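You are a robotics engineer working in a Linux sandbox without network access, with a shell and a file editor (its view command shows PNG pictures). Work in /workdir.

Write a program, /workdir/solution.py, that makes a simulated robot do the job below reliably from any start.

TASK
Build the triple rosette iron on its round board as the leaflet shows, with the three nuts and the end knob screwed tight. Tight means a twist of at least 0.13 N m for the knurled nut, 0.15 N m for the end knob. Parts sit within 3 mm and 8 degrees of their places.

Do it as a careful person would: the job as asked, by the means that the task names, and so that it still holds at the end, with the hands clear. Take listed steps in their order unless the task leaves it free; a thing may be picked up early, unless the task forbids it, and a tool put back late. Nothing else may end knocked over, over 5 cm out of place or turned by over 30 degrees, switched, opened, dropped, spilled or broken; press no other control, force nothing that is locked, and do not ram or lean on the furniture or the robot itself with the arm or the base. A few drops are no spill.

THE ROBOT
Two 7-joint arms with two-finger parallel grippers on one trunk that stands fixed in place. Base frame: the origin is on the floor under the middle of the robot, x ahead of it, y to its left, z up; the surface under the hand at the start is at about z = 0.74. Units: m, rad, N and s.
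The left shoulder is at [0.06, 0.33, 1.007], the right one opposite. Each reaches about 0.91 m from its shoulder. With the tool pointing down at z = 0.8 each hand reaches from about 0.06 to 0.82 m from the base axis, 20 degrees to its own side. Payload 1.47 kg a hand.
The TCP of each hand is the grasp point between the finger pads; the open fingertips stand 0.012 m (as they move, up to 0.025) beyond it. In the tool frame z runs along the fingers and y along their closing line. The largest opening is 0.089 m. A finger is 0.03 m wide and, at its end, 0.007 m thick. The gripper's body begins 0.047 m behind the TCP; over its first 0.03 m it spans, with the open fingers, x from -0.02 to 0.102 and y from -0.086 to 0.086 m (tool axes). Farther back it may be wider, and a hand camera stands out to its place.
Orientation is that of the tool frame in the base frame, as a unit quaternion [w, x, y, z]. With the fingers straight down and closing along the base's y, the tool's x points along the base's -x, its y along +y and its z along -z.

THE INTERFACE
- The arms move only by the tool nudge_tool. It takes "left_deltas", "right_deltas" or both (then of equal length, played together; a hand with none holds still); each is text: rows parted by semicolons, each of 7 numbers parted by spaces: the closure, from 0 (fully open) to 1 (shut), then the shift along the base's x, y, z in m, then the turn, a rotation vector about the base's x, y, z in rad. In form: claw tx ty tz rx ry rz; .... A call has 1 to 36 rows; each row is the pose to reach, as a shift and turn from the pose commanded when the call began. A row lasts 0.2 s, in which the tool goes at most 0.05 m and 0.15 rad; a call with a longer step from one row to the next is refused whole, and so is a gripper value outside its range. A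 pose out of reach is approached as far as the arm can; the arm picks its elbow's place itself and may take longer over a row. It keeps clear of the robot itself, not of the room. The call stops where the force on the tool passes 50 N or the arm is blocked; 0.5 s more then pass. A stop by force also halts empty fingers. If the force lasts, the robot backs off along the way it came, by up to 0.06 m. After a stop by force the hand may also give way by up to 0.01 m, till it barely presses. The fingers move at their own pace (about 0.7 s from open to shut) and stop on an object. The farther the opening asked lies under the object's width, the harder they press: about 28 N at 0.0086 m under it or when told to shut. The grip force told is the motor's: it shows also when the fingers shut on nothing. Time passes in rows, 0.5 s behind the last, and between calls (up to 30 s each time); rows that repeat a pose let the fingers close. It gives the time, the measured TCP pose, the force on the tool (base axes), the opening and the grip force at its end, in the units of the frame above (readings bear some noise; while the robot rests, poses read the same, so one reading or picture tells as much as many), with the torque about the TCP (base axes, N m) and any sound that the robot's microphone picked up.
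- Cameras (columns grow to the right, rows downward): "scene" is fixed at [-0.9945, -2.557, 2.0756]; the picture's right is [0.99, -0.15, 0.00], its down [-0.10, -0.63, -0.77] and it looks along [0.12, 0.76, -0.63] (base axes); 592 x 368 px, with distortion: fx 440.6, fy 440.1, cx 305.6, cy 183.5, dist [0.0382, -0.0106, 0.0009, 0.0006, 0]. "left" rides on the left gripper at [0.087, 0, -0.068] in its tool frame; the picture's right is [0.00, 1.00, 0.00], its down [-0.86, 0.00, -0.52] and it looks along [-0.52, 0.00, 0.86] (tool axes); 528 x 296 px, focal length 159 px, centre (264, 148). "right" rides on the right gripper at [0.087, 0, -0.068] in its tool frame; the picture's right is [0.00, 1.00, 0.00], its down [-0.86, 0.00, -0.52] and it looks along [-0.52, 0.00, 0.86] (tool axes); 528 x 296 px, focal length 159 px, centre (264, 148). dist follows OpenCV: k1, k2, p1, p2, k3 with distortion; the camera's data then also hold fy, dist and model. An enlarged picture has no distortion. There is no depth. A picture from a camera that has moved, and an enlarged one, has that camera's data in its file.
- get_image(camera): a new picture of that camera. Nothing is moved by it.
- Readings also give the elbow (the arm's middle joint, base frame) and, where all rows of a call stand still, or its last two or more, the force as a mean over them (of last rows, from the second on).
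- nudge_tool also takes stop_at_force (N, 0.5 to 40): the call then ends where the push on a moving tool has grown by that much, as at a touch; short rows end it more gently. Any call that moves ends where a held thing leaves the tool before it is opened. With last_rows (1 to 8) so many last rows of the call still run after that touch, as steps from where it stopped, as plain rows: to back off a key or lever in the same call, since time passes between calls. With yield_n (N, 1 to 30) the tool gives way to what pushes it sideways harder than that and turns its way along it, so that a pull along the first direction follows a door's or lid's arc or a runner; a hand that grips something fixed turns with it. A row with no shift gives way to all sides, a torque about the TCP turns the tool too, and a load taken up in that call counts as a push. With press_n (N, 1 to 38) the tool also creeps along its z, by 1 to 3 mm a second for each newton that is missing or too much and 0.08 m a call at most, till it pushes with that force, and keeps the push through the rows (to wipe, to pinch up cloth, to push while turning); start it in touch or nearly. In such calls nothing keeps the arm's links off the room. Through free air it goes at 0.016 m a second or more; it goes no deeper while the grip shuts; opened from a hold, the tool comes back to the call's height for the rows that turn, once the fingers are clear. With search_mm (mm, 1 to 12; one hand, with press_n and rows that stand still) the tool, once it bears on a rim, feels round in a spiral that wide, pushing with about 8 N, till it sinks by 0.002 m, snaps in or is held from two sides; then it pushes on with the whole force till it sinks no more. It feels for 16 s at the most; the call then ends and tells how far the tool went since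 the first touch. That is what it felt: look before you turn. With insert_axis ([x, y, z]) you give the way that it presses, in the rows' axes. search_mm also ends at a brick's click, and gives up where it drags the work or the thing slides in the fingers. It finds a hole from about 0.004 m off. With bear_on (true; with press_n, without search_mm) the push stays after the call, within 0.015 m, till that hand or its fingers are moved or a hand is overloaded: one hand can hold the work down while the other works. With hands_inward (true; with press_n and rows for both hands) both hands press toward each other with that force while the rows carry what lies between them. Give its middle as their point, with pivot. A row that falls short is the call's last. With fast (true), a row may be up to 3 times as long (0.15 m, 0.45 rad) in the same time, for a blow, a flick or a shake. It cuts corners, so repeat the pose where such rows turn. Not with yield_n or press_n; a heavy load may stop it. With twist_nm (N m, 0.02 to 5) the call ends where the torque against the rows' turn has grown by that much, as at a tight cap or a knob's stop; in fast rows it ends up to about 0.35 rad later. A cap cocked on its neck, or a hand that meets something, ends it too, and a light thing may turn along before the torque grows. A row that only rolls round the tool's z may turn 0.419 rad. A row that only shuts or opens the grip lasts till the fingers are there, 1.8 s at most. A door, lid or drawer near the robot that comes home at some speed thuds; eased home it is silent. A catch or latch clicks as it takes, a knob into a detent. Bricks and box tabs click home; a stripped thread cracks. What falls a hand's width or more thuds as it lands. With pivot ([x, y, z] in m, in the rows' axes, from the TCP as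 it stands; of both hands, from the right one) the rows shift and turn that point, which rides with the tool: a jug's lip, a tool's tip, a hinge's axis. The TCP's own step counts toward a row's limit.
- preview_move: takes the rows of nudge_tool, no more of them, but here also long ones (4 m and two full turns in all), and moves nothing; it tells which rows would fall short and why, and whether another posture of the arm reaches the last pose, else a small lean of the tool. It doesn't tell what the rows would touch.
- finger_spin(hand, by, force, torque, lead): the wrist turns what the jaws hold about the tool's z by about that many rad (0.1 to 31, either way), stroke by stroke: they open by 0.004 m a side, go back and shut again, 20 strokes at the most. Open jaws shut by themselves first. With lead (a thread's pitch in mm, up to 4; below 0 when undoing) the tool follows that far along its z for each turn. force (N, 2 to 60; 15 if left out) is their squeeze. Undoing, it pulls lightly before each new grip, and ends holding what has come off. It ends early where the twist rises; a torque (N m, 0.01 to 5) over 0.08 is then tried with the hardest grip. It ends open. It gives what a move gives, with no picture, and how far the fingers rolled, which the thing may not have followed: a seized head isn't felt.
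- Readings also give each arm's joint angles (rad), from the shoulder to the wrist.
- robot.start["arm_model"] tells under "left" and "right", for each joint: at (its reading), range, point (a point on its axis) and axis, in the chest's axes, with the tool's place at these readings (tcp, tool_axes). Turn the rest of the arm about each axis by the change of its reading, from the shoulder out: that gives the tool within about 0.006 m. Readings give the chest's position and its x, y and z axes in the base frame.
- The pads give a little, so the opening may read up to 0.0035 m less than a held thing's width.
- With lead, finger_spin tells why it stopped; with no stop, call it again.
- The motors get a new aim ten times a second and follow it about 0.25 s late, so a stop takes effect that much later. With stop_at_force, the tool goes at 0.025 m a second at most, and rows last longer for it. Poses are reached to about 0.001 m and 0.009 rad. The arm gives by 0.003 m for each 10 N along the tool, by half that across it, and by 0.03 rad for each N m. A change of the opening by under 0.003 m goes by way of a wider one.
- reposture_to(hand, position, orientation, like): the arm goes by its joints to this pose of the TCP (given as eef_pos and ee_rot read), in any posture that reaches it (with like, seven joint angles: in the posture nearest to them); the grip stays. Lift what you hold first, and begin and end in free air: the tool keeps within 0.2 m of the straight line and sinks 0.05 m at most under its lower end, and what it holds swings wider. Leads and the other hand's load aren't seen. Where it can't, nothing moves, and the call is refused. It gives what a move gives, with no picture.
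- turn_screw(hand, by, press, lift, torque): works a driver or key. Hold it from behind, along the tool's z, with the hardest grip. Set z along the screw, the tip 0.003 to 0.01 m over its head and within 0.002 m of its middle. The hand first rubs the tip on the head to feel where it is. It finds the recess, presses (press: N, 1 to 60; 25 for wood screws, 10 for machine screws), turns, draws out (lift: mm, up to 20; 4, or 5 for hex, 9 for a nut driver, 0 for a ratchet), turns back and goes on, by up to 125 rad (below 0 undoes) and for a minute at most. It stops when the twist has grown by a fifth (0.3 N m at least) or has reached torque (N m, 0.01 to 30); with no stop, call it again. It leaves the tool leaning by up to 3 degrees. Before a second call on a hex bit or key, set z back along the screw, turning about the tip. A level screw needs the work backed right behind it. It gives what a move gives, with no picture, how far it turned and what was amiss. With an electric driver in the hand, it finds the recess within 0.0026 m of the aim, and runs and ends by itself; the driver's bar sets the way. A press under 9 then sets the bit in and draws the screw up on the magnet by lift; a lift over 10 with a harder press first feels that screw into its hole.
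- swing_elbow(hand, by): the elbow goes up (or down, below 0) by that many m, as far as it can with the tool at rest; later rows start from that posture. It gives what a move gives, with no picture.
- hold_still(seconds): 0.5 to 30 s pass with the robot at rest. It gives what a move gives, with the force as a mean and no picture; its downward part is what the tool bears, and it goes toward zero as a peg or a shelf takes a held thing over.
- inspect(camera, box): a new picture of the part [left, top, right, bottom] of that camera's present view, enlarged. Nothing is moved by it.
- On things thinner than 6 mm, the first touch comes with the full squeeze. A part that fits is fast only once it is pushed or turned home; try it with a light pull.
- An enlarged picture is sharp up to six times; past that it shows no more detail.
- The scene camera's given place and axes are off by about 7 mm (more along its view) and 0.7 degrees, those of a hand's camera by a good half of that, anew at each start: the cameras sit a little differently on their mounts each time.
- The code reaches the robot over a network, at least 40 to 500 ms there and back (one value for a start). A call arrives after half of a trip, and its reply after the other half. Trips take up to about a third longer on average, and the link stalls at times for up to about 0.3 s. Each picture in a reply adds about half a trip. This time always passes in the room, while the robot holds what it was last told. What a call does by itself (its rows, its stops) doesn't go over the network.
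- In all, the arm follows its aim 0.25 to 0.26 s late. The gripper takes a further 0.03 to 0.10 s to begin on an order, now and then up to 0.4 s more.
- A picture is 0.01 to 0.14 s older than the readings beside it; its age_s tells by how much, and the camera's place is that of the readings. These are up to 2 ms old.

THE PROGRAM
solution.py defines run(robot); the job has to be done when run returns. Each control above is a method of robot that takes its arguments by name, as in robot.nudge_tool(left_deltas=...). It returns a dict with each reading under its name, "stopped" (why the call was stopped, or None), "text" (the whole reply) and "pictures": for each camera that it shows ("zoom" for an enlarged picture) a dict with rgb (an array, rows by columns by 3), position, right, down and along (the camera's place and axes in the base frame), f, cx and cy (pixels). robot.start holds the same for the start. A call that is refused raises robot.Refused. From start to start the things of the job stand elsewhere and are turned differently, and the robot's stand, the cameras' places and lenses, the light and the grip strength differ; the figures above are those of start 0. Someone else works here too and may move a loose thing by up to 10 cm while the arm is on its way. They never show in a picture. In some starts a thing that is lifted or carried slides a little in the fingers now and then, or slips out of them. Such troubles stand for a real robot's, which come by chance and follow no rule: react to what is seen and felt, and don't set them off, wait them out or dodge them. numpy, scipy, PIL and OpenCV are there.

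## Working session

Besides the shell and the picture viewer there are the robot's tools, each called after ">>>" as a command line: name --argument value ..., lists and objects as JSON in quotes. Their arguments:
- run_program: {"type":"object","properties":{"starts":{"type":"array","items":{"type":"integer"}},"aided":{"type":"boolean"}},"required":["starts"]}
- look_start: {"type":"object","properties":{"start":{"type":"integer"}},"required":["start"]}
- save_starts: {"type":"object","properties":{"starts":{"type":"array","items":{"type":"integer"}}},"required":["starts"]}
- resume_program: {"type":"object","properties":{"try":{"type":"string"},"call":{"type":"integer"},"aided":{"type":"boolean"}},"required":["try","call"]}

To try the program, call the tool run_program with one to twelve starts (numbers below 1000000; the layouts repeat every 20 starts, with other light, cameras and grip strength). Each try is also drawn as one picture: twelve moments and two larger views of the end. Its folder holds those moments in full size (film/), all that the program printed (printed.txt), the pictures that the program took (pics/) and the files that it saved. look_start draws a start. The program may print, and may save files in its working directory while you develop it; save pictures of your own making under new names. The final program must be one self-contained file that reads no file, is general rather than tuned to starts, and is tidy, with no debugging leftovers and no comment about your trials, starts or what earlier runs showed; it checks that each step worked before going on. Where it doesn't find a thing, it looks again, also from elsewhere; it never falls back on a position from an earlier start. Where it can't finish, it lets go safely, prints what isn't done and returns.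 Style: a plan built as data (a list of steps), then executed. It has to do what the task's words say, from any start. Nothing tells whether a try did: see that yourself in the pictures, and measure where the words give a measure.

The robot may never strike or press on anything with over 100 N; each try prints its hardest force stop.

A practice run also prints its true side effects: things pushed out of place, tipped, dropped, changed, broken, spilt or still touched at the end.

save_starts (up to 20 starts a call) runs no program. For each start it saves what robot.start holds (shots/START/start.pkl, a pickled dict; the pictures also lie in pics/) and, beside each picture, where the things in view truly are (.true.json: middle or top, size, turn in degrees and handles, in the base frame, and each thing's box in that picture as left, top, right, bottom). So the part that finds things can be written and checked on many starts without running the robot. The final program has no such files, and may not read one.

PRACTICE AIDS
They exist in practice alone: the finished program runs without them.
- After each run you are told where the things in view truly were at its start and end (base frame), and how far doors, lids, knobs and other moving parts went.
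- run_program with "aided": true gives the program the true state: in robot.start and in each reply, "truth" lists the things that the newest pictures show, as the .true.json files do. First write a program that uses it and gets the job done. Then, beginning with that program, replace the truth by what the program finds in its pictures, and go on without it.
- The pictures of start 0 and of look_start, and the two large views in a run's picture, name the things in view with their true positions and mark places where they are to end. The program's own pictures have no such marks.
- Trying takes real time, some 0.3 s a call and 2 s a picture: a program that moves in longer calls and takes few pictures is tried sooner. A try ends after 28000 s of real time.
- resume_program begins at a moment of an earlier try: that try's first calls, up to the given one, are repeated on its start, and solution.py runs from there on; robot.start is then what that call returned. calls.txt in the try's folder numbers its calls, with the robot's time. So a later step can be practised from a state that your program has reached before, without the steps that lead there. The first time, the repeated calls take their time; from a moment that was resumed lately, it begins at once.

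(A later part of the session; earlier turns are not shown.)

```bash
cd /workdir/dev; cat src/35_track.py src/37_locate.py src/40_scene.py
```

```text
# ------------------------------------------------------------------ measuring by edges

ON_TABLE = np.array([4 * MM, 4 * MM, 0, 0, 0, 0.12])
PROBES = np.random.default_rng(0).uniform(-1, 1, (4000, 6))


def edge_profiles(view, rows, reach):
    """For the visible edges: points, pixels, normals, offsets along the normals and the edge strength there."""
    rows = rows[view.shows(view.project(rows[None, :, :3]))[0]]
    if len(rows) < 12:
        raise Trouble("the part is out of sight")
    points, tangents, looks = rows[:, :3], rows[:, 3:6], rows[:, 6:-1]
    pixels = view.project(points)
    normals = unit(view.project(points + 0.1 * MM * tangents) - pixels)[:, ::-1] * (-1, 1)
    beside = view.project(points + rows[:, -1:] * np.cross(tangents, (0, 0, 1))) - pixels
    half = np.abs((beside * normals).sum(1))[:, None]
    offsets = np.arange(-round(2 * reach), round(2 * reach) + 1) / 2

    def across(shift):
        return pixels[:, None] + normals[:, None] * (offsets + shift)[..., None]

    def fall(shift):
        return view.sample(view.channels, across(shift - 1)) - view.sample(view.channels, across(shift + 1))

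    outer = fall(half)
    strength = (outer * looks[:, None]).sum(2).clip(0)
    if half.any():
        inner = (-fall(-half) * looks[:, None]).sum(2).clip(0)
        strength = np.where(half > 0, np.sqrt(strength * inner), strength)
    strength = np.where(looks.any(1)[:, None], strength, np.linalg.norm(outer[..., :3], axis=2) / 1.5)
    brightness = view.sample(view.channels, across(0 * half))[..., 1].mean(1, keepdims=True)
    return points, pixels, normals, offsets, view.shows(across(half)) * strength / (brightness + 30)


def match_edges(view, rows, reach):
    """The edge nearest to each expected point: points, pixels found, normals, and weights from 0 to 1."""
    points, pixels, normals, offsets, strength = edge_profiles(view, rows, reach + 0.5)
    before, peak, after = strength[:, :-2], strength[:, 1:-1], strength[:, 2:]
    merit = peak * (peak >= before) * (peak > after) * np.exp(-0.5 * (offsets[1:-1] / reach) ** 2)
    best = np.arange(len(points)), merit.argmax(1)
    between = 0.5 * (before - after)[best] / np.minimum((before - 2 * peak + after)[best], -1e-9)
    found = offsets[1:-1][best[1]] + 0.5 * between.clip(-1, 1)
    weights = np.clip((peak[best] * (merit[best] > 0) - 0.025) / 0.06, 0, 1)
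    return points, pixels + normals * found[:, None], normals, weights


def jacobian(function, values):
    middle = function(values)
    return middle, np.column_stack([(function(values + 1e-6 * step) - middle) / 1e-6 for step in np.eye(len(values))])


def solve(misfit, values, spread, weights, tolerance, rounds=3):
    """Robust least squares; the values are expected within `spread` of zero."""
    for _ in range(rounds):
        errors, slopes = jacobian(misfit, values)
        weighted = slopes.T * weights / (1 + (errors / tolerance) ** 2)
        prior = 1 / np.maximum(spread, 1e-7) ** 2
        values = values - np.linalg.solve(weighted @ slopes + np.diag(prior), weighted @ errors + prior * values)
    return values


def track(views, shape, guess, spread, frame=None, firmness=1.0):
    """Fit a shape to the edges in these views; gives its pose and the share of its edges that were found.

    It may lie off the guess by `spread`: shifts along and turns about the axes of `frame`.
    """
    frame = upright(*guess[:3, 3]) if frame is None else frame
    spread = np.array(spread) * (1, 1, 1, 1, 1, shape.period > 0)
    inside = inverse(frame) @ guess
    scale = np.mean([view.pixels_per_metre(guess[:3, 3]) for view in views])
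    tolerance = max(1.0, shape.roughness * scale)

    def posed(change):
        return frame @ make_pose(change[:3], change[3:]) @ inside

    def expected(view, change):
        return edges_at(shape.edges(view, posed(change)), posed(change))

    def misfit_of(change, matches):
        def misfit(other):
            moved = posed(other) @ inverse(posed(change))
            return np.concatenate([((view.project(apply(moved, points)) - pixels) * normals).sum(1)
                                   for view, points, pixels, normals, _ in matches])
        return misfit

    change = np.zeros(6)
    span = scale * (np.linalg.norm(spread[:3]) + np.linalg.norm(spread[3:]) * shape.radius)
    for share in (1, 0.5, 0.25, 0.12):
        trials, merit = np.vstack([np.zeros(6), PROBES * spread * share]), 0
        for view in views:
            *profiled, offsets, strength = edge_profiles(view, expected(view, change), min(70, share * span + 2))
            strength = ndimage.gaussian_filter1d(strength ** 2 / (strength ** 2 + 0.01), max(1, share * span / 6), axis=1)
            slopes = jacobian(misfit_of(change, [(view, *profiled, None)]), change)[1]
            index = np.rint(2 * (trials @ slopes.T - offsets[0])).astype(int).clip(0, len(offsets) - 1)
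            merit += strength[np.arange(len(strength)), index].sum(1)
        change = change + trials[merit.argmax()]
    for reach in (3, 2, 1.5, 1.5):
        matches = [(view, *match_edges(view, expected(view, change), reach * tolerance)) for view in views]
        misfit, weights = misfit_of(change, matches), np.concatenate([match[4] for match in matches])
        change = solve(misfit, change, spread / firmness, weights / tolerance ** 2, reach * tolerance / 2)
    return posed(change), float(np.mean(weights * (np.abs(misfit(change)) < 1.2 * tolerance)))


# ------------------------------------------------------------------ finding

def from_above(view, image, height, pitch):
    """The picture as it lies on a level plane: the values, which of them are seen, and the grid's corner."""
    corners = np.array([view.point_at(PICTURE_SIZE * share, height)[:2] for share in itertools.product((0, 1), repeat=2)])
    low, high = (np.clip(bound, view.camera[:2, 3] - 0.5, view.camera[:2, 3] + 0.5) for bound in (corners.min(0), corners.max(0)))
    x, y = np.meshgrid(*(np.arange(a - 0.04, b + 0.04, pitch) for a, b in zip(low, high)))
    pixels = view.project(np.dstack([x, y, np.full_like(x, height)]))
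    return view.sample(image, pixels), view.shows(pixels), low - 0.04


def by_pattern(view, shape, table):
    """Likely poses of a part whose edges lie in one plane: it stands free, and its edges match at some yaw."""
    height, look, ridge = shape.rows[0, 2], shape.rows[0, 6:-1], shape.rows[0, -1]
    pitch = MM if ridge else 2 * MM
    tone = np.log(np.maximum(view.channels @ np.abs(look), 0) + 30) * look.sum()
    level, seen, corner = from_above(view, np.dstack([tone, view.bare]), table + height, pitch)
    tone, bare = level[..., 0], seen & (level[..., 1] > 0.5)
    if ridge:
        layers = [np.tanh(8 * (cv2.GaussianBlur(tone, (0, 0), 0.8) - cv2.GaussianBlur(tone, (0, 0), 2.5)))]
    else:
        slopes = np.gradient(cv2.GaussianBlur(tone, (0, 0), 1))[::-1]
        layers = [slope / (np.hypot(*slopes) + 0.04) for slope in slopes]

    def around(image, cells, points):
        columns, lines = np.rint(points[:, :2] / pitch).astype(int).T
        return image.ravel().take(cells[:, None] + lines * seen.shape[1] + columns, mode="clip")

    cells = np.flatnonzero(seen & (ndimage.distance_transform_edt(~bare) * pitch > shape.core))
    ring = (shape.radius + 0.009) * direction(np.arange(24) * TURN / 24)
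    cells = cells[around(bare, cells, ring).sum(1) > 0.52 * np.maximum(around(seen, cells, ring).sum(1), 12)]
    layers = [(layer * seen).astype(np.float32) for layer in layers]
    yaws = np.arange(0, shape.period, 2.4 * pitch / shape.radius)
    scores = np.zeros((len(cells), len(yaws)))
    for column, yaw in enumerate(yaws):
        rows = edges_at(shape.rows, upright(yaw=yaw))
        for layer, weights in zip(layers, [np.ones(len(rows))] if ridge else [-rows[:, 4], rows[:, 3]]):
            scores[:, column] += around(layer, cells, rows) @ weights.astype(np.float32) / len(rows)
    places, poses = corner + pitch * np.column_stack(np.divmod(cells, seen.shape[1])[::-1]), []
    while len(poses) < 3 and scores.max(initial=0) > 0.3:
        cell, column = np.unravel_index(scores.argmax(), scores.shape)
        poses.append(upright(*places[cell], table, yaws[column]))
        scores[np.linalg.norm(places - places[cell], axis=1) < shape.radius] = 0
    return poses


def by_colour(view, shape, table):
    """Likely poses of a round part: patches of its colour and about its size."""
    red, _, blue, *_ = view.channels.transpose(2, 0, 1)
    hues = HUES.get(shape.material)
    mask = view.warm if hues else view.dark
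    labels, _ = ndimage.label(ndimage.binary_fill_holes(mask & (view.unhidden > 0)))
    poses = []
    for label in np.flatnonzero(np.bincount(labels.ravel())[1:] > 25) + 1:
        patch = labels == label
        if hues and not (hues[0] < np.median(view.hue[patch & mask]) < hues[1]
                         and np.percentile((red - blue)[patch], 75) > 45):
            continue
        middle = view.point_at(np.argwhere(patch).mean(0)[::-1] + 0.5, table + shape.hull[:, 2].mean())
        pose = upright(*middle[:2], table)
        outline = cv2.convexHull(view.project(apply(pose, shape.points)).astype(np.float32))
        if 0.5 < patch.sum() / cv2.contourArea(outline) < 1.45:
            poses.append(pose)
    return poses


def bare_share(view, shape, pose):
    """How much of a ring around the part is bare table."""
    ring = rings((shape.radius + 0.009, 0))
    pixels = view.project(apply(pose, ring))[None]
    bare = view.sample(view.bare, pixels)[view.shows(pixels)]
    return bare.sum() / max(len(bare), len(ring) / 2)


def sightings(view, shape, table, vacant):
    """Parts of this shape that stand at vacant places of the table, as (quality, pose)."""
    found = []
    for guess in (by_pattern if shape.hull is None else by_colour)(view, shape, table):
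        if not vacant(shape, guess) or bare_share(view, shape, guess) < 0.35:
            continue
        try:
            pose, quality = track([view], shape, guess, ON_TABLE * (1, 1, 0, 0, 0, 0.03 / shape.radius))
        except Trouble:
            continue
        shown = view.shows(view.project(apply(pose, shape.edges(view, pose)[None, :, :3]))).mean()
        if shown > 0.6 and quality > 0.4:
            found.append((quality * shown, pose))
    return sorted(found, key=lambda item: -item[0])


# ------------------------------------------------------------------ finding a part that has fallen

def evidence(view, material, scale, board):
    """Where a picture shows this material, from 0 to 1. Steel is known by its bright grey edges."""
    red, green, blue, white, _ = view.channels.transpose(2, 0, 1)
    if material == "steel":
        tone = np.log(np.maximum(white, 0) + 30)
        fine, coarse = (cv2.GaussianBlur(tone, (0, 0), blur * MM * scale) for blur in (0.6, 2.5))
        return np.tanh(5 * (fine - coarse)).clip(0) * (green < 1.25 * red + 4) * np.clip(7 * blue / (red + 1) - 4, 0, 1)
    if material == "black":
        return view.dark & (red - blue < 15)
    on_board = view.warm & (view.covered([board], 0.004) > 0)
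    yellower = view.hue - np.median(view.hue[on_board]) if on_board.any() else view.hue
    if material == "wood":
        return view.warm & (view.hue < 0.55) & (green < 0.72 * red) & (~on_board | (yellower < -0.1) | (blue < 0.28 * red))
    deep = (view.hue > 0.55) & (blue < 0.2 * red) & (red > 30)
    pale = (green > 0.72 * red) & (blue < 0.7 * red) & (red > 70) & (~on_board | (yellower > 0.07))
    glaring = on_board & (red > 245) & (blue > 0.45 * red)
    return (view.warm & (deep | pale)) * np.where(glaring, 0.6, 1)


def consensus(views, kind, scene, low, high, pitch):
    """A grid of points, and how far the views agree that this kind's material is there and is not yet explained."""
    grid = np.stack(np.meshgrid(*(np.arange(a, b, pitch) for a, b in zip(low, high)), indexing="ij"), -1)
    alike = [part for part in scene.known() if part.shape.material == kind.material]
    total = count = 0
    for view in views:
        scale = view.focal / (view.camera[2, 3] - scene.table)
        image = evidence(view, kind.material, scale, scene.board) * (1 - view.covered(alike, 0.002))
        image *= ndimage.uniform_filter(image, int(5 * kind.size * scale)) < 0.45
        pixels = view.project(grid.reshape(len(grid), -1, 3))
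        shown = view.shows(pixels)
        total += shown * view.sample(cv2.GaussianBlur(image, (0, 0), 0.4 * pitch * scale), pixels)
        count += shown
    heights = grid[..., 2] - scene.surface(grid[:, :, :1, :2])
    return grid, (total / np.maximum(count, 2)).reshape(heights.shape) ** 2 * (heights > -0.002) * np.exp(-5 * heights)


def attitudes(kind, step=0.2):
    """For each direction that the axis of such a part may take, the part's turns about it."""
    spins = np.arange(0, kind.period, step) if kind.period else [0]
    for tilt in np.arange(0, max(kind.rests, default=kind.askew) + step / 2, step):
        for yaw in np.arange(0, TURN, step / max(abs(np.sin(tilt)), 0.01)):
            yield [Rotation.from_euler("ZYZ", (yaw, tilt, spin)).as_matrix() for spin in spins]


def likely_poses(views, kind, scene, centre, size):
    """Poses about this point that put a part where the views show its material, each with its axis another way."""
    grid, volume = consensus(views, kind, scene, centre - 1.7 * size, centre + 1.7 * size, size / 16)
    volume, strides = ndimage.gaussian_filter(volume, 1), np.array([grid.shape[1] * grid.shape[2], grid.shape[2], 1])
    cells = (27 + np.array(list(itertools.product(range(-8, 9, 2), repeat=3)))) @ strides
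    guesses = []
    for turns in attitudes(kind):
        points = kind.shown_points(turns[0])
        steps = np.rint((points - points.mean(0)) @ np.swapaxes(turns, 1, 2) * 16 / size).astype(int) @ strides
        scores = volume.ravel().take(cells[:, None, None] + steps, mode="clip").mean(2)
        cell, turn = np.unravel_index(scores.argmax(), scores.shape)
        middle = make_pose(grid.reshape(-1, 3)[cells[cell]], Rotation.from_matrix(turns[turn]).as_rotvec())
        guesses.append((scores.max(), middle @ upright(*-points.mean(0))))
    guesses.sort(key=lambda guess: -guess[0])
    poses = []
    for score, pose in guesses:
        if score > 0.5 * guesses[0][0] and all(other[:3, 2] @ pose[:3, 2] < 0.92 for other in poses):
            poses.append(pose)
    return poses


def flat_poses(views, kind, scene, centre):
    """The poses in which a round part would stand about this point, on either end."""
    ground = scene.table + BOARD_TOP * (apart(upright(*centre), scene.board.pose) < BOARD_RADIUS)
    for tilt in {0, *kind.rests} & {0, np.pi} if kind.period == 0 else ():
        with contextlib.suppress(Trouble):
            guess = make_pose((*centre[:2], ground + kind.height * (tilt > 0)), (0, tilt, 0))
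            yield track(views, kind, guess, 2 * ON_TABLE)[0]


def locate(views, kind, scene, centre, hints):
    """The pose of a part that lies about this point in any attitude, and its quality: the share of its edges
    that were found, or less if it would float or lie within another thing."""
    views = [view for view in views if view.shows(view.project(centre[None, None])).all()]
    fits, kind, size = [(np.eye(4), 0.0)], kind.fallen(), max(0.025, kind.size)
    if not views:
        return fits[0]
    for guess in (*hints, *flat_poses(views, kind, scene, centre), *likely_poses(views, kind, scene, centre, size)):
        middle = guess @ upright(*kind.shown_points(guess).mean(0))
        with contextlib.suppress(Trouble):
            pose, quality = track(views, kind, guess, [0.12 * size] * 3 + [0.25, 0.25, 0.12], middle)
            points = apply(pose, kind.points)
            gap = min(scene.clearance(points), points[:, 2].min() - scene.table)
            fits.append((pose, quality - 50 * max(0, abs(gap) - 0.002)))
    return max(fits, key=lambda fit: fit[1])

# ------------------------------------------------------------------ the scene

KIT = [BOARD, HEART, FLOWER, CLOVER, STEM, NUT, NUT, NUT, GUARD, GRIP, KNOB]
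KIT_RANGE = 0.58  # things farther from the board belong to other work
CELL = 0.01
LEAST_MASS = 0.004


class Part:
    """A part of the kit: its pose where it was last seen, if it is known, and its seat once it is on the board."""

    def __init__(self, shape):
        self.shape, self.pose, self.seat = shape, None, None
        self.seen_in, self.last_place = None, None

    def lose(self):
        self.pose, self.last_place = None, self.pose[:3, 3]

    @property
    def lost(self):
        return self.pose is None and self.last_place is not None

    def columns(self):
        pillars = np.array(self.shape.pillars)
        tops = apply(self.pose, pillars[:, [0, 1, 3]])
        return np.column_stack([tops[:, :2], pillars[:, 2], tops[:, 2] + pillars[:, 2] * np.sin(tilt_of(self.pose))])


class Scene:
    """The kit's parts, and all else on the table as upright columns (x, y, radius, top)."""

    def __init__(self, table):
        self.table, self.parts = table, [Part(shape) for shape in KIT]
        self.board = self.parts[0]
        self.clutter, self.bare = np.zeros((0, 4)), np.zeros((0, 2))

    def known(self):
        return [part for part in self.parts if part.pose is not None]

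    def missing(self):
        return [part for part in self.parts if part.pose is None]

    def fitted(self):
        return [part for part in self.parts if part.seat is not None]

    def set_board(self, pose):
        self.board.pose = pose
        for part in self.fitted():
            part.pose = pose @ part.seat

    def vacant(self, shape, pose):
        """Whether a part of the kit may stand here: around the board, and not where it or another one is known."""
        if self.board.pose is not None and apart(pose, self.board.pose) > KIT_RANGE:
            return False
        return all(apart(pose, part.pose) > (0.03 if part.shape is shape else 0.75 * max(shape.radius, part.shape.radius))
                   for part in self.known())

    def find_missing(self, views):
        """Give the missing parts their best sightings, where no other part stands."""
        for shape in dict.fromkeys(part.shape for part in self.missing()):
            found = [(quality, pose, view) for view in views for quality, pose in sightings(view, shape, self.table, self.vacant)]
            for quality, pose, view in sorted(found, key=lambda item: -item[0]):
                wanted = [part for part in self.missing() if part.shape is shape]
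                if wanted and self.vacant(shape, pose) and quality > shape.least_quality:
                    wanted[0].pose, wanted[0].seen_in = pose, view

    def surface(self, places):
        """The height of the table or of the kit's parts at these places."""
        heights = np.full(places.shape[:-1], self.table)
        for x, y, radius, top in np.vstack([part.columns() for part in self.known()]):
            heights = np.maximum(heights, top * (np.linalg.norm(places - (x, y), axis=-1) < radius))
        return heights

    def on_clutter(self, places):
        return KDTree(self.clutter[:, :2]).query(places)[0] < CELL

    def traces(self, views, kind, low, high):
        """The points between these bounds at which the views show most of this kind's material that is unexplained."""
        grid, volume = consensus(views, kind, self, low, high, 4 * MM)
        places = grid[:, :, 0, :2]
        volume[KDTree(self.bare).query(places)[0] > 0.06] = 0
        volume[np.linalg.norm(places - self.board.pose[:2, 3], axis=2) > KIT_RANGE] = 0
        volume[self.on_clutter(places)] *= 0.2
        mass = ndimage.gaussian_filter(volume, 0.5 * kind.size / (4 * MM), mode="constant")
        for _ in range(6):
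            point = grid[np.unravel_index(mass.argmax(), mass.shape)]
            note("trace", point, mass.max())
            if mass.max() > LEAST_MASS * (1 if kind.hull is None else 8):
                yield point
            mass[np.linalg.norm(places - point[:2], axis=2) < kind.radius + 0.02] = 0

    def identify(self, part, views, centre, share, hints=()):
        """If a lost part shows about this point with that share of its usual quality, note how it lies; gives the share."""
        kind = part.shape.kind
        pose, quality = locate(views, kind, self, centre, hints)
        note("locate", views[0].index, kind.name, quality, round(np.arccos(pose[2, 2]), 2), pose[:3, 3], centre)
        if quality < share * kind.least_quality:
            return 0.0
        yaw, tilt, spin = Rotation.from_matrix(pose[:3, :3]).as_euler("ZYZ")
        tilt = next((rest for rest in (0, *kind.rests) if abs(rest - tilt) * kind.radius < 1.5 * MM), tilt)
        pivot = upright(z=kind.points[:, 2].mean())
        pose = upright(*(pose @ pivot)[:3, 3], yaw) @ make_pose(rotvec=(0, tilt, 0)) @ upright(yaw=spin) @ inverse(pivot)
        part.shape = kind if tilt < kind.askew else kind.tilted(tilt, spin)
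        part.pose = pose @ inverse(part.shape.rest)
        if abs(part.pose[2, 3] - self.table) < 0.003 and tilt == part.shape.tilt:
            part.pose[2, 3] = self.table
        return quality / kind.least_quality

    def forget_clutter(self, part):
        """Clutter that was taken to be where a part stands was the part itself."""
        if self.on_clutter(part.pose[:2, 3]):
            distances = np.linalg.norm(self.clutter[:, :2] - part.pose[:2, 3], axis=1)
            self.clutter = self.clutter[distances > part.shape.radius + 2 * CELL]

    def map_clutter(self, views):
        """Whatever hides the table in every view is taken as tall, save a black flat lid and a leaflet that leans back."""
        x, y = np.meshgrid(np.arange(0.1, 1.1, CELL / 2), np.arange(-0.8, 0.6, CELL / 2), indexing="ij")
        seen, green, bare, dark = np.zeros((4, *x.shape), bool)
        for view in views:
            kit = np.zeros(view.bare.shape, np.float32)
            for part in self.known():
                for radius, top in part.shape.body:
                    rim = [(*point, z) for point in arc(radius + 0.008) for z in (0, top + 0.005)]
                    cv2.fillConvexPoly(kit, cv2.convexHull(view.project(apply(part.pose, rim)).astype(np.int32)), 1)
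            pixels = view.project(np.dstack([x, y, np.full_like(x, self.table)]))
            shown = view.shows(pixels)
            seen |= shown
            green |= shown & (view.sample(view.bare, pixels) > 0.5)
            dark |= shown & (view.sample(view.dark, pixels) > 0.5)
            bare |= green | shown & (view.sample(kit, pixels) > 0.5)
        labels, _ = ndimage.label(ndimage.binary_opening(green, iterations=2))
        top = labels == np.bincount(labels[labels > 0], minlength=2).argmax()
        outline = cv2.boxPoints(cv2.minAreaRect(np.argwhere(top)[:, ::-1].astype(np.int32))).round().astype(np.int32)
        inside = ndimage.binary_erosion(cv2.fillConvexPoly(np.zeros(x.shape, np.uint8), outline, 1), iterations=4)
        labels, count = ndimage.label(ndimage.binary_opening(inside & seen & ~bare))
        heights = np.where(labels > 0, 0.135, 0)
        for label in range(1, count + 1):
            patch = labels == label
            if patch.sum() * (CELL / 2) ** 2 > 0.006 and dark[patch].mean() > 0.85:
                heights[patch] = 0.03
            elif np.ptp(y[patch]) > 0.2:
                front = ndimage.minimum_filter1d(np.where(patch, x, 9).min(0), 13)
                heights[patch] = np.clip(0.04 + 2.6 * (x - front), 0, 0.275)[patch]
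        heights = ndimage.maximum_filter(heights, 2)[::2, ::2]
        cells = np.dstack([x, y])[::2, ::2]
        self.clutter = np.column_stack([cells[heights > 0], np.full((heights > 0).sum(), 0.6 * CELL),
                                        self.table + heights[heights > 0]])
        self.bare = cells[ndimage.binary_erosion(inside & bare, iterations=8)[::2, ::2]]

    def columns(self, points, without):
        columns = np.vstack([self.clutter] + [part.columns() for part in self.known() if part not in without])
        beyond = np.maximum(points[:, :2].min(0) - columns[:, :2], columns[:, :2] - points[:, :2].max(0)).max(1)
        columns = columns[beyond < columns[:, 2] + 0.05]
        return cdist(points[:, :2], columns[:, :2]) - columns[:, 2], columns[:, 3] - points[:, 2:]

    def clearance(self, points, without=()):
        """How far the points keep from the obstacles, up to 0.05."""
        beside, under = self.columns(points, without)
        return np.maximum(beside, -under).min(initial=0.05)

    def free_spots(self, part):
        """Places on the table with room for this part, the open ones near the board first."""
        spots = self.bare[(np.rint(self.bare / CELL) % 3 == 0).all(1)]
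        beside, _ = self.columns(np.column_stack([spots, np.zeros(len(spots))]), [part])
        room = beside.min(1) - part.shape.radius
        order = np.argsort(0.2 * np.linalg.norm(spots - self.board.pose[:2, 3], axis=1) - room.clip(0, 0.08))
        return spots[order][room[order] > 0.03]

    def lift_needed(self, points, margin, without=()):
        """How far the points must rise to keep that margin."""
        beside, under = self.columns(points, without)
        return max((under + margin)[beside < margin].max(initial=0), self.table + margin - points[:, 2].min())
```

```bash
cd /workdir/dev; cat src/50_hand.py src/55_strokes.py
```

```text
# ------------------------------------------------------------------ the hands

ARM_UNDERSIDE = filled([((-0.05, 0.05), (-0.05, 0.05), (-0.05, -0.05))], [0.0125] * 3)
UP = np.array([0, 0, 1.0])
LEAST_BEND = 0.3  # a straighter wrist makes the arm swing round
# The wrist's place, the forearm's direction, how much farther the arm could stretch, and its last two joints.
Posture = namedtuple("Posture", "wrist forearm spare bend roll")


def thinned(path, step):
    """The path after its first pose, without the poses that a row of this length can pass over."""
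    kept = path[:1]
    for pose, following in zip(path[1:], path[2:]):
        ahead, aside = following[:3, 3] - kept[-1][:3, 3], pose[:3, 3] - kept[-1][:3, 3]
        straight = np.linalg.norm(np.cross(unit(ahead), aside)) < 2 * MM
        if not straight or np.linalg.norm(ahead) > step or angle_between(kept[-1], following) > 0.14:
            kept.append(pose)
    return kept[1:] + path[-1:]


class Hand:
    """One arm with its gripper and camera."""

    def __init__(self, robot, side):
        self.robot, self.side = robot, side
        self.mount = NOMINAL_MOUNT.copy()
        self.closure = 0.0
        self.held, self.inside, self.width = None, np.eye(4), 0.0
        self.read(robot.start)
        model = robot.start["arm_model"][side]
        joints = np.array(model["point"])
        self.shoulder = joints[1] + robot.start["chest position"]
        self.outward = np.sign(self.shoulder[1])
        self.upper_arm, self.forearm = np.linalg.norm(joints[[3, 4]] - joints[[1, 3]], axis=1)
        self.droop = np.arccos(abs(unit(joints[4] - joints[3]) @ model["axis"][4]))
        wrist = np.array(model["tcp"]) - joints[5]
        self.hand_length = wrist @ model["tool_axes"][2]
        self.wrist_offset = np.sqrt(wrist @ wrist - self.hand_length ** 2)
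        self.roll_sign = -np.sign(np.dot(model["axis"][6], model["tool_axes"][2]))
        self.roll_limit = model["range"][6][1]

    def read(self, reply):
        w, x, y, z = reply[self.side + "_ee_rot"]
        self.pose = make_pose(reply[self.side + "_eef_pos"], Rotation.from_quat([x, y, z, w]).as_rotvec())
        self.opening = reply[self.side + "_width"]
        self.joints, self.elbow = reply[self.side + "_joint angles"], reply[self.side + "_elbow"]
        self.reply = reply
        return reply

    # -- what the arm can reach

    def azimuth(self, pose):
        x, y = pose[:2, 3] - self.shoulder[:2]
        return np.arctan2(y, x)

    def posture(self, pose):
        """How the arm stands at a pose, with its elbow up."""
        axis = pose[:3, 2]
        wrist = back = pose[:3, 3] - self.hand_length * axis
        for _ in range(3):
            away = wrist - self.shoulder
            distance, level = np.linalg.norm(away), unit(away * (1, 1, 0))
            cosine = (self.forearm ** 2 + distance ** 2 - self.upper_arm ** 2) / (2 * self.forearm * distance)
            dip = np.arccos(min(1, cosine)) + self.droop - np.arcsin(away[2] / distance)
            forearm = np.cos(dip) * level - np.sin(dip) * UP
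            side = -np.sign(axis @ (np.sin(dip) * level + np.cos(dip) * UP))
            offset = side * unit(forearm - (forearm @ axis) * axis)
            wrist = back - self.wrist_offset * offset
        spare = self.upper_arm + self.forearm - np.linalg.norm(wrist - self.shoulder)
        roll = self.roll_sign * np.arctan2(offset @ pose[:3, 1], offset @ pose[:3, 0])
        return Posture(wrist, forearm, spare, side * np.arccos(forearm @ axis), roll)

    def roll_at(self, pose, near=0.06):
        """The wrist's last joint at a pose. The elbow's share in it is known only near the hand."""
        share = self.joints[6] - self.posture(self.pose).roll if apart(pose, self.pose) < near else 0
        return wrap(self.posture(pose).roll + share)

    def reaches(self, pose, spare_roll=0.6):
        posture = self.posture(pose)
        clear_of_trunk = posture.wrist[0] > 0.22 or self.outward * posture.wrist[1] > 0.15
        return (0.012 < posture.spare < 0.45 and posture.bend > LEAST_BEND and clear_of_trunk
                and abs(self.roll_at(pose)) < self.roll_limit - spare_roll)

    def wound_up(self):
        """Whether the arm has strayed into a posture from which it does not get everywhere."""
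        swing, lift, twist, _, forearm_roll, bend, _ = self.joints
        flipped = bend < -0.1 and self.posture(self.pose).bend > 0
        swung = abs(swing) > (1.6 if lift < 0 and not self.held else 2.9)
        sunk = self.elbow[2] < self.shoulder[2] - 0.02
        return flipped or swung or sunk or abs(twist) > 2.9 or abs(forearm_roll) > 2.4

    def unbent(self, pose):
        """The pose, leaning no more than keeps the wrist bent."""
        while pose[2, 0] > 0.05 and self.posture(pose).bend < LEAST_BEND:
            pose = pose @ make_pose(rotvec=(0, -0.05, 0))
        return pose

    def eased(self, pose):
        """The pose, turned away from the end of the wrist's roll."""
        roll = self.roll_at(pose)
        return turned(pose, self.roll_sign * (np.clip(roll, -2.4, 2.4) - roll))

    def drawn_in(self, pose):
        """The pose, moved toward the shoulder as far as the arm needs."""
        for _ in range(40):
            if self.posture(pose).spare > 0.008:
                break
            pose = shifted(pose, *-0.006 * direction(self.azimuth(pose)))
        return pose

    def yaw_change(self, goal):
        """The turn to the goal's yaw, the way round that the wrist allows."""
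        about = self.roll_sign * (self.roll_at(goal, np.inf) - self.joints[6]) + self.azimuth(goal) - self.azimuth(self.pose)
        return about + wrap(yaw_of(goal) - yaw_of(self.pose) - about)

    def points(self, pose, opening):
        """Points that fill the hand at this pose, and line the arm behind it."""
        posture = self.posture(pose)
        arm = [posture.wrist - back * posture.forearm + ARM_UNDERSIDE for back in (0, 0.09, 0.18)]
        return np.vstack([apply(pose, gripper_points(round(opening, 3))), *arm])

    def points_with_load(self, pose):
        points = [self.points(pose, self.opening)]
        if self.held:
            base = [(*share * point, 0) for point in arc(self.held.shape.radius)[::4] for share in (0.4, 0.7, 1)]
            points.append(apply(pose @ self.inside, base))
        return np.vstack(points)

    # -- moving

    def command(self, control, **arguments):
        """Call one of the robot's controls; a part that leaves the fingers is noticed."""
        try:
            self.read(control(**arguments))
        except self.robot.Refused as refusal:
            raise Trouble(f"the {self.side} hand's move was refused: {refusal}") from refusal
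        if self.held and not self.grips():
            part, self.held = self.held, None
            part.pose, part.seat = self.pose @ self.inside, None
            note("LOST", part.shape.name, part.pose[:3, 3], self.opening, self.reply["stopped"])
            raise Moved(part)
        return self.reply

    def send(self, rows, **options):
        """Play rows of (shift, turn) or (shift, turn, closure)."""
        text = "; ".join(" ".join(f"{value:.5f}" for value in (*(row[2:] or [self.closure]), *row[0], *row[1]))
                         for row in rows)
        return self.command(self.robot.nudge_tool, **{self.side + "_deltas": text}, **options)

    def raise_elbow(self):
        with contextlib.suppress(Trouble):
            self.command(self.robot.swing_elbow, hand=self.side, by=0.3)

    def reposture(self, goal):
        """Go by the joints to a goal ahead of the shoulder, with the elbow up, if the robot finds a way."""
        x, y, z, w = Rotation.from_matrix(goal[:3, :3]).as_quat().tolist()
        with contextlib.suppress(Trouble):
            self.command(self.robot.reposture_to, hand=self.side, position=goal[:3, 3].tolist(),
                         orientation=[w, x, y, z], like=[0, 0, 0, 1.8, 0, 1.3, 0])

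    def grips(self):
        return abs(self.opening - self.width) < 0.004

    @staticmethod
    def line(start, goal, turn=None, step=0.04):
        """Poses along a straight line, each a row's step from the last."""
        if turn is None:
            turn = wrap(yaw_of(goal) - yaw_of(start))
        shift, rest = goal[:3, 3] - start[:3, 3], rotvec_between(turned(start, turn), goal)
        rest = upright(yaw=-turn)[:3, :3] @ rest
        count = int(max(np.linalg.norm(shift) / step, np.hypot(turn, np.linalg.norm(rest)) / 0.135)) + 1
        poses = []
        for share in np.arange(1, count + 1) / count:
            pose = upright(yaw=turn * share) @ make_pose(rotvec=rest * share) @ start
            pose[:3, 3] = start[:3, 3] + shift * share
            poses.append(pose)
        return poses

    def follow(self, path, rest=3, **options):
        """Go through the poses and rest at the last; tells whether a force stopped the hand."""
        path, aim = list(path) + [path[-1]] * rest, self.pose
        while path:
            count = 1
            while count < min(36, len(path)) and angle_between(aim, path[count]) < 2.9:
                count += 1
            reply = self.send([(pose[:3, 3] - aim[:3, 3], rotvec_between(aim, pose)) for pose in path[:count]],
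                              **options)
            if reply["stopped"]:
                note("stopped", reply["stopped"][:150])
                return True
            if "out of reach" in reply["text"]:
                aim, path = self.pose, self.remainder(path, count)
            else:
                aim, path = path[count - 1], path[count:]
        return False

    def remainder(self, path, count):
        """What is left of a path, when the hand has come only close to one of its first poses."""
        for done in range(count, 0, -1):
            pose = path[done - 1]
            if np.linalg.norm((pose - self.pose)[:3, 3]) < 0.01 and angle_between(pose, self.pose) < 0.06:
                return path[done:] and self.line(self.pose, path[done]) + path[done + 1:]
        raise Trouble(f"the {self.side} hand falls short")

    def go(self, path, **options):
        if self.follow(path, **options):
            raise Trouble(f"the {self.side} hand was stopped on its way: {self.reply['stopped']}")

    def move(self, goal):
        self.go(self.line(self.pose, goal))

    def settle(self, goal):
        """Go to the goal and take out what the arm misses it by."""
        for _ in range(5):
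            self.move(goal)
            if apart(self.pose, goal) < 0.4 * MM and angle_between(self.pose, goal) < 0.008:
                break

    def feel(self, goal, force):
        """Go slowly toward the goal until a touch; tells whether there was one."""
        return self.follow(self.line(self.pose, goal, step=0.004), rest=2, stop_at_force=force)

    def lower(self, depth, force):
        return self.feel(shifted(self.pose, z=-depth), force)

    def set_opening(self, opening, rest=2):
        self.closure = float(np.clip(1 - opening / FULL_OPENING, 0, 1))
        self.send([(np.zeros(3), np.zeros(3))] * (1 + rest))

    def release(self):
        self.held = None
        self.set_opening(self.width + 0.012, rest=3)

    # -- looking

    def look(self, points):
        """An enlarged picture that holds these points."""
        whole = self.robot.start["pictures"][self.side]
        local = apply(inverse(self.pose @ self.mount), points)
        pixels = np.array([whole["cx"], whole["cy"]]) + whole["f"] * local[:, :2] / np.maximum(local[:, 2:], 0.02)
        low, high = pixels.min(0).clip(0, PICTURE_SIZE), pixels.max(0).clip(0, PICTURE_SIZE)
        size = PICTURE_SIZE * np.clip(((high - low) / PICTURE_SIZE).max(), 1 / 6, 1)
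        corner = np.clip((low + high - size) / 2, 0, PICTURE_SIZE - size)
        box = [int(round(value)) for value in (*corner, *(corner + size))]
        return View(self.robot.inspect(camera=self.side, box=box)["pictures"]["zoom"], self)


# ------------------------------------------------------------------ screwing

def sweep(start, end, pace, depth, closure):
    """Stations (angle, depth, closure) of one sweep of the wrist; the last one is at rest."""
    angles = np.linspace(start, end, int(np.ceil(abs(end - start) / pace)) + 1)
    return [(angle, depth, closure) for angle in (*angles[1:], end)]


class Strokes:
    """Turns a nut or knob as fingers do: shut, turn, open, turn back. A tightening stroke begins at `home`."""

    def __init__(self, hand, home, shape):
        self.hand, self.home = hand, home
        self.span, self.opening = shape.stroke, shape.width + 0.009
        self.apart = 1 - self.opening / FULL_OPENING

    def play(self, angle, stations, **options):
        """From this angle on, go through the stations and end with open fingers; tells whether the twist stopped it."""
        hand = self.hand
        hand.move(turned(self.home, -angle))
        rows = [((0, 0, -depth), (0, 0, -angle), closure) for angle, depth, closure in stations]
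        stopped = hand.send(rows, **options)["stopped"]
        note("play", len(stations), options, hand.pose[:3, 3], wrap(yaw_of(self.home) - yaw_of(hand.pose)), hand.reply[hand.side + "_torque"][2], hand.opening, hand.reply[hand.side + "_grip_force"], (stopped or "")[:18], _truth_of(hand))
        if stopped:
            hand.set_opening(self.opening, rest=1)
        return bool(stopped)

    def catch_thread(self):
        """Give the part, still held as it was set on, its first stroke, and let go."""
        hand, axis = self.hand, self.hand.pose @ self.hand.inside
        angles = np.linspace(0, self.span, int(self.span / 0.12) + 2)
        hand.go([shifted(turned(hand.pose, -angle, axis), z=-0.002) for angle in angles])
        hand.held = None
        hand.set_opening(self.opening)

    def run_down(self, angle):
        """Quick strokes, through this angle at most."""
        forth = [(0, 0, 1), *sweep(0, self.span, 0.41, 0, 1), (self.span, 0, self.apart)]
        back = sweep(self.span, 0, 0.41, 0, self.apart)
        left = int(angle / self.span)
        while left > 0:
            count = min(left, (36 + len(back)) // len(forth + back))
            left -= count
            if self.play(0, (forth + back) * (count - 1) + forth, twist_nm=0.13):
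                break

    def turn_lightly(self, angle):
        """Turn by this angle, either way, without bearing down."""
        self.play(max(0, -angle), [(0, 0, 1), *sweep(0, angle, 0.1, 0, 1), (angle, 0, self.apart)])

    def turn_bearing(self, twist, depth, pace):
        """One stroke that bears down, aiming `depth` too low; tells whether it met the twist."""
        return self.play(0, [(0, 0, 1), (0, depth, 1), (0, depth, 1), *sweep(0, self.span, pace, depth, 1),
                             (self.span, 0, 1), (self.span, 0, 1), (self.span, 0, self.apart)], twist_nm=twist)
```

```bash
cd /workdir/dev; cat src/60_bench.py
```

```text
# ------------------------------------------------------------------ getting about and finding things

SURVEYS = [{"left": (0.05, 0.22, 0.39), "right": (-0.12, -0.29, -0.46, -0.62)},
           {"left": (-0.03, 0.14, 0.31), "right": (-0.04, -0.21, -0.38, -0.54)}]
# Yaw from the arm's direction, lean, distance, and how far the camera aims beside the board's middle.
CALIBRATION_VIEWS = [(1.8, 0.0, 0.2, 0.0), (1.9, 0.5, 0.19, 0.05), (3.1, 0.0, 0.17, -0.03),
                     (3.2, 0.5, 0.3, 0.0), (4.4, 0.4, 0.2, -0.06), (4.5, 0.0, 0.25, 0.06)]
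# How a held part may have moved: it slides down, or else it was pushed along the fingers.
IN_FINGERS = [(1 * MM, 0.5 * MM, 8 * MM, 0.01, 0.03, 0.03), (9 * MM, 0.5 * MM, 9 * MM, 0.01, 0.18, 0.06)]
MARGIN = 0.022


def seen_from(point, yaw, lean, distance):
    """The tool's pose whose camera looks at the point from that distance."""
    pose = tool_pose((0, 0, 0), yaw, lean)
    return shifted(pose, *point - apply(pose @ NOMINAL_MOUNT, (0, 0, distance)))


class Bench:
    """The two hands and what they know of the table. One hand works while the other is parked."""

    def __init__(self, robot):
        self.hands = [Hand(robot, side) for side in ("left", "right")]
        self.scene = Scene(table=0.74)
        self.board, self.overview = self.scene.board, []

    def lift_needed(self, hand, pose):
        return self.scene.lift_needed(hand.points_with_load(pose), MARGIN, [hand.held])

    def cleared(self, hand, pose):
        """The pose, raised clear of all things and drawn within reach."""
        for _ in range(2):
            pose = hand.drawn_in(shifted(pose, z=self.lift_needed(hand, pose)))
        return pose

    def route(self, hand, goal):
        """A path to the goal that rises as far as the things in between ask for."""
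        line = [hand.unbent(pose) for pose in [hand.pose] + hand.line(hand.pose, goal, hand.yaw_change(goal), 0.03)]
        heights = ndimage.maximum_filter1d([self.cleared(hand, pose)[2, 3] for pose in line], 3)
        heights = np.minimum(np.maximum.accumulate(heights), np.maximum.accumulate(heights[::-1])[::-1])
        corners = [hand.pose] + [shifted(pose, z=height - pose[2, 3]) for pose, height in zip(line, heights)] + [goal]
        path = [hand.drawn_in(pose) for start, end in zip(corners, corners[1:]) for pose in hand.line(start, end, step=0.025)]
        return thinned([hand.pose] + path, 0.025 if hand.held else 0.042)

    def unwind(self, hand):
        """Bring an arm that has wound itself up back to its usual posture, high up ahead of its shoulder."""
        if hand.wound_up():
            note("UNWIND", hand.side, hand.joints)
            ahead = tool_pose((*hand.shoulder[:2] + (0.42, 0), self.scene.table + 0.36), np.pi)
            hand.raise_elbow()
            with contextlib.suppress(Trouble):
                hand.go(self.route(hand, hand.unbent(shifted(hand.pose, *(ahead - hand.pose)[:3, 3]))))
            if hand.pose[2, 3] > self.scene.table + 0.28:
                hand.reposture(ahead)
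            note("unwound", hand.pose[:3, 3], hand.joints)

    def park(self, hand):
        parked = tool_pose((0.28, 0.48 * hand.outward, 1.1), hand.outward * np.pi / 2)
        if apart(hand.pose, parked) > 0.05:
            self.unwind(hand)
            hand.go(self.route(hand, parked))
            if hand.outward * hand.elbow[1] < 0.2:
                hand.raise_elbow()

    def travel(self, hand, goal):
        """Go to the goal over all things; if it lies down among them, feel the way there."""
        for other in self.hands:
            if other is not hand:
                self.park(other)
        self.unwind(hand)
        depth = self.lift_needed(hand, goal)
        above = shifted(goal, z=depth) if depth > 0.01 else goal
        hand.go(self.route(hand, hand.drawn_in(above)))
        if hand.wound_up():
            hand.raise_elbow()
        if above is not goal:
            hand.go([hand.drawn_in(pose) for pose in hand.line(above, goal, step=0.02)], stop_at_force=8)

    def rise(self, hand, height):
        """Go straight up to this height over the table, or as far as the arm can."""
        goal = shifted(hand.pose, z=max(0, self.scene.table + height - hand.pose[2, 3]))
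        with contextlib.suppress(Trouble):
            hand.go([hand.drawn_in(pose) for pose in hand.line(hand.pose, goal, step=0.025)])

    def scan(self, strips):
        """Views of the table, strip by strip."""
        for hand in self.hands:
            for y in strips[hand.side]:
                self.travel(hand, tool_pose((0.52, y + 0.05 * hand.outward, 1.07), hand.outward * np.pi / 2, 0.35))
                yield from [hand.look([(x, y + side, self.scene.table) for x in half for side in (-0.15, 0.15)])
                            for half in ((0.16, 0.68), (0.46, 0.98))]

    def survey(self):
        """Look over the table, and again from other places while parts are missing."""
        self.overview = []
        for hand in self.hands:
            self.rise(hand, 0.3)
        for strips in SURVEYS:
            self.overview += self.scan(strips)
            self.scene.find_missing(self.overview)
            self.scene.map_clutter(self.overview)
            if not self.scene.missing():
                return
        raise Trouble("not found: " + ", ".join(part.shape.name for part in self.scene.missing()))

    def view_of(self, points, turn, lean, distance):
        """A view of these points, taken by the nearer arm from a side that is turned from its direction."""
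        centre = points.mean(0)
        hand = min(self.hands, key=lambda hand: np.linalg.norm(hand.shoulder - centre))
        yaw = hand.azimuth(upright(*centre)) + turn
        self.travel(hand, self.cleared(hand, hand.unbent(seen_from(centre, yaw, lean, distance))))
        if not hand.held and hand.closure:
            hand.set_opening(FULL_OPENING, rest=3)
        return hand.look(points)

    def searches(self, part):
        """Views and the bounds that they cover: around a part's last place first, then all over the table."""
        table, last, bare = self.scene.table, part.last_place[:2], self.scene.bare
        around = part.shape.kind.box(upright(*last, table), 0.13)
        yield ([self.view_of(around, turn, 0.35, 0.34) for turn in (3.1, 2.0, 4.2)],
               (*last - 0.2, table), (*last + 0.2, table + 0.2))
        for strips in SURVEYS:
            yield list(self.scan(strips)), (*bare.min(0) - 0.06, table), (*bare.max(0) + 0.06, table + 0.08)

    def find_again(self, part):
        """Search for a part, and see from close by how it stands or lies."""
        kind = part.shape.kind
        for hand in self.hands:
            self.rise(hand, 0.22)
        for views, low, high in self.searches(part):
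            for centre in self.scene.traces(views, kind, low, high):
                share = self.scene.identify(part, views, centre, 0.7)
                if not share:
                    continue
                box, hint = part.shape.box(part.pose, 0.018), part.pose @ part.shape.rest
                centre = apply(part.pose, part.shape.points.mean(0))
                try:
                    close = [self.view_of(box, turn, 0.15, 0.16 + kind.radius) for turn in (2.1, 3.1, 4.1)]
                finally:
                    part.pose = None
                if self.scene.identify(part, close, centre, max(0.6, 1.55 - share), [hint]):
                    note("found again", close[0].index, kind.name, part.shape.tilt or tilt_of(part.pose), part.pose[:3, 3])
                    return self.scene.forget_clutter(part)
        raise GaveUp(f"the {kind.name} is nowhere to be found")

    def calibrate(self):
        """Find the cameras' mounts, the board and the table's height together, from views of the board's outlines."""
        board, matches = self.board, []
        for hand in self.hands[::-1]:
            for turn, lean, distance, beside in CALIBRATION_VIEWS:
                yaw = hand.azimuth(board.pose) + turn
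                aim = board.pose[:3, 3] + (*beside * direction(yaw + 1), BOARD_TOP)
                self.travel(hand, self.cleared(hand, seen_from(aim, yaw, lean, distance)))
                view = hand.look(BOARD.box(board.pose, -0.01))
                pose, quality = track([view], BOARD, board.pose, (0.012, 0.012, 0.012, 0.01, 0.01, 0.06))
                note("calibration view", view.index, quality)
                if quality > 0.6:
                    points, pixels, normals, weights = match_edges(view, edges_at(BOARD.rows, pose), 1.5)
                    matches.append((view, apply(inverse(pose), points), pixels, normals, weights))
        if any(sum(match[0].hand is hand for match in matches) < 4 for hand in self.hands):
            raise Moved(board)
        start = board.pose

        def misfit(values):
            for hand, change in zip(self.hands, values[4:].reshape(2, 6)):
                hand.mount = NOMINAL_MOUNT @ make_pose(change[:3], change[3:])
            board.pose = start @ upright(*values[:4])
            return np.concatenate([((view.project(apply(board.pose, points)) - pixels) * normals).sum(1)
                                   for view, points, pixels, normals, _ in matches])

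        values, weights = np.zeros(16), np.concatenate([match[4] for match in matches])
        spread = np.array([0.02, 0.02, 0.003, 0.1] + [0.005, 0.005, 0.01, 0.01, 0.01, 0.01] * 2)
        for tolerance in (30, 3, 1):
            values = solve(misfit, values, spread, 0.05 * weights, tolerance)
        error = np.sqrt(np.average(np.minimum(misfit(values) ** 2, 9), weights=weights))
        note("calibration", len(matches), error, 1000 * values, board.pose[:3, 3], yaw_of(board.pose))
        if error > 1:
            misfit(np.zeros(16))
            raise Moved(board)
        self.scene.table = board.pose[2, 3]
        for part in self.scene.parts[1:]:
            guess = shifted(part.pose, z=self.scene.table - part.pose[2, 3])
            part.pose, _ = track([part.seen_in], part.shape, guess, (0.012, 0.012, 0, 0, 0, 0.05))
        self.scene.map_clutter(self.overview)

    def measure(self, hand, part, spread):
        """Measure a loose part where it should stand, unless it lies and would be seen edge on."""
        if part.shape.tilt and hand.pose[2, 0] < -0.25:
            return
        view = hand.look(part.shape.box(part.pose, 0.004 + spread))
        fits = [track([view], part.shape, part.pose, (reach, reach, 0, 0, 0, reach / part.shape.radius / 2))
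                for reach in {spread, 3 * MM}]
        pose, quality = max(fits, key=lambda fit: fit[1])
        note("measure", view.index, part.shape.name, quality, pose[:3, 3], yaw_of(pose), 1000 * apart(pose, part.pose))
        if quality < 0.75 * part.shape.least_quality:
            raise Moved(part)
        part.pose = pose

    def measure_board(self, hand):
        """Measure the board by its free outlines and by the moulds and the stem on it."""
        rows = [edges_at(part.shape.rows, part.seat) for part in self.scene.fitted() if part.shape.period]
        shape = replace(BOARD, rows=np.vstack(rows + MARKS[len(rows):]))
        view = hand.look(shape.box(self.board.pose, -0.005))
        for spread in (3 * MM, 12 * MM):
            pose, quality = track([view], shape, self.board.pose, (spread, spread, 0, 0, 0, 13 * spread))
            note("board", view.index, quality, pose[:3, 3], yaw_of(pose), 1000 * (pose - self.board.pose)[:2, 3])
            if quality > 0.3:
                return self.scene.set_board(pose)
        raise Trouble("the board is not to be made out") if self.scene.fitted() else Moved(self.board)

    def measure_held(self, hand):
        """Measure the part in the fingers, in case it has slid."""
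        shape, guess = hand.held.shape, hand.pose @ hand.inside
        view = hand.look(shape.box(guess, 0.008))
        pads = upright(*apply(hand.pose, (0, 0, 0.015)), yaw_of(hand.pose))
        fits = [track([view], shape, guess, spread, pads, firmness=3) for spread in IN_FINGERS]
        pose, quality = fits[fits[1][1] > fits[0][1] + 0.1]
        note("held", view.index, fits[0][1], fits[1][1], 1000 * (inverse(hand.pose) @ pose - hand.inside)[:3, 3], rotvec_between(hand.inside, inverse(hand.pose) @ pose))
        if quality > 0.35:
            hand.inside = inverse(hand.pose) @ pose

    def measure_fitted(self, hand, part, above=0.0):
        """How a part lies off its seat, or off a place that far above it, in the seat's frame; None if it is not there."""
        seat = shifted(self.board.pose @ part.seat, z=above)
        view = hand.look(part.shape.box(seat, 0.006))
        pose, quality = track([view], part.shape, seat, (2 * MM, 2 * MM, 4 * MM, 0, 0, 0.006 / part.shape.radius))
        offset = inverse(seat) @ pose
        note("fitted", view.index, part.shape.name, quality, 1000 * offset[:3, 3], np.degrees(yaw_of(offset)))
        return offset if quality > 0.28 else None
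```

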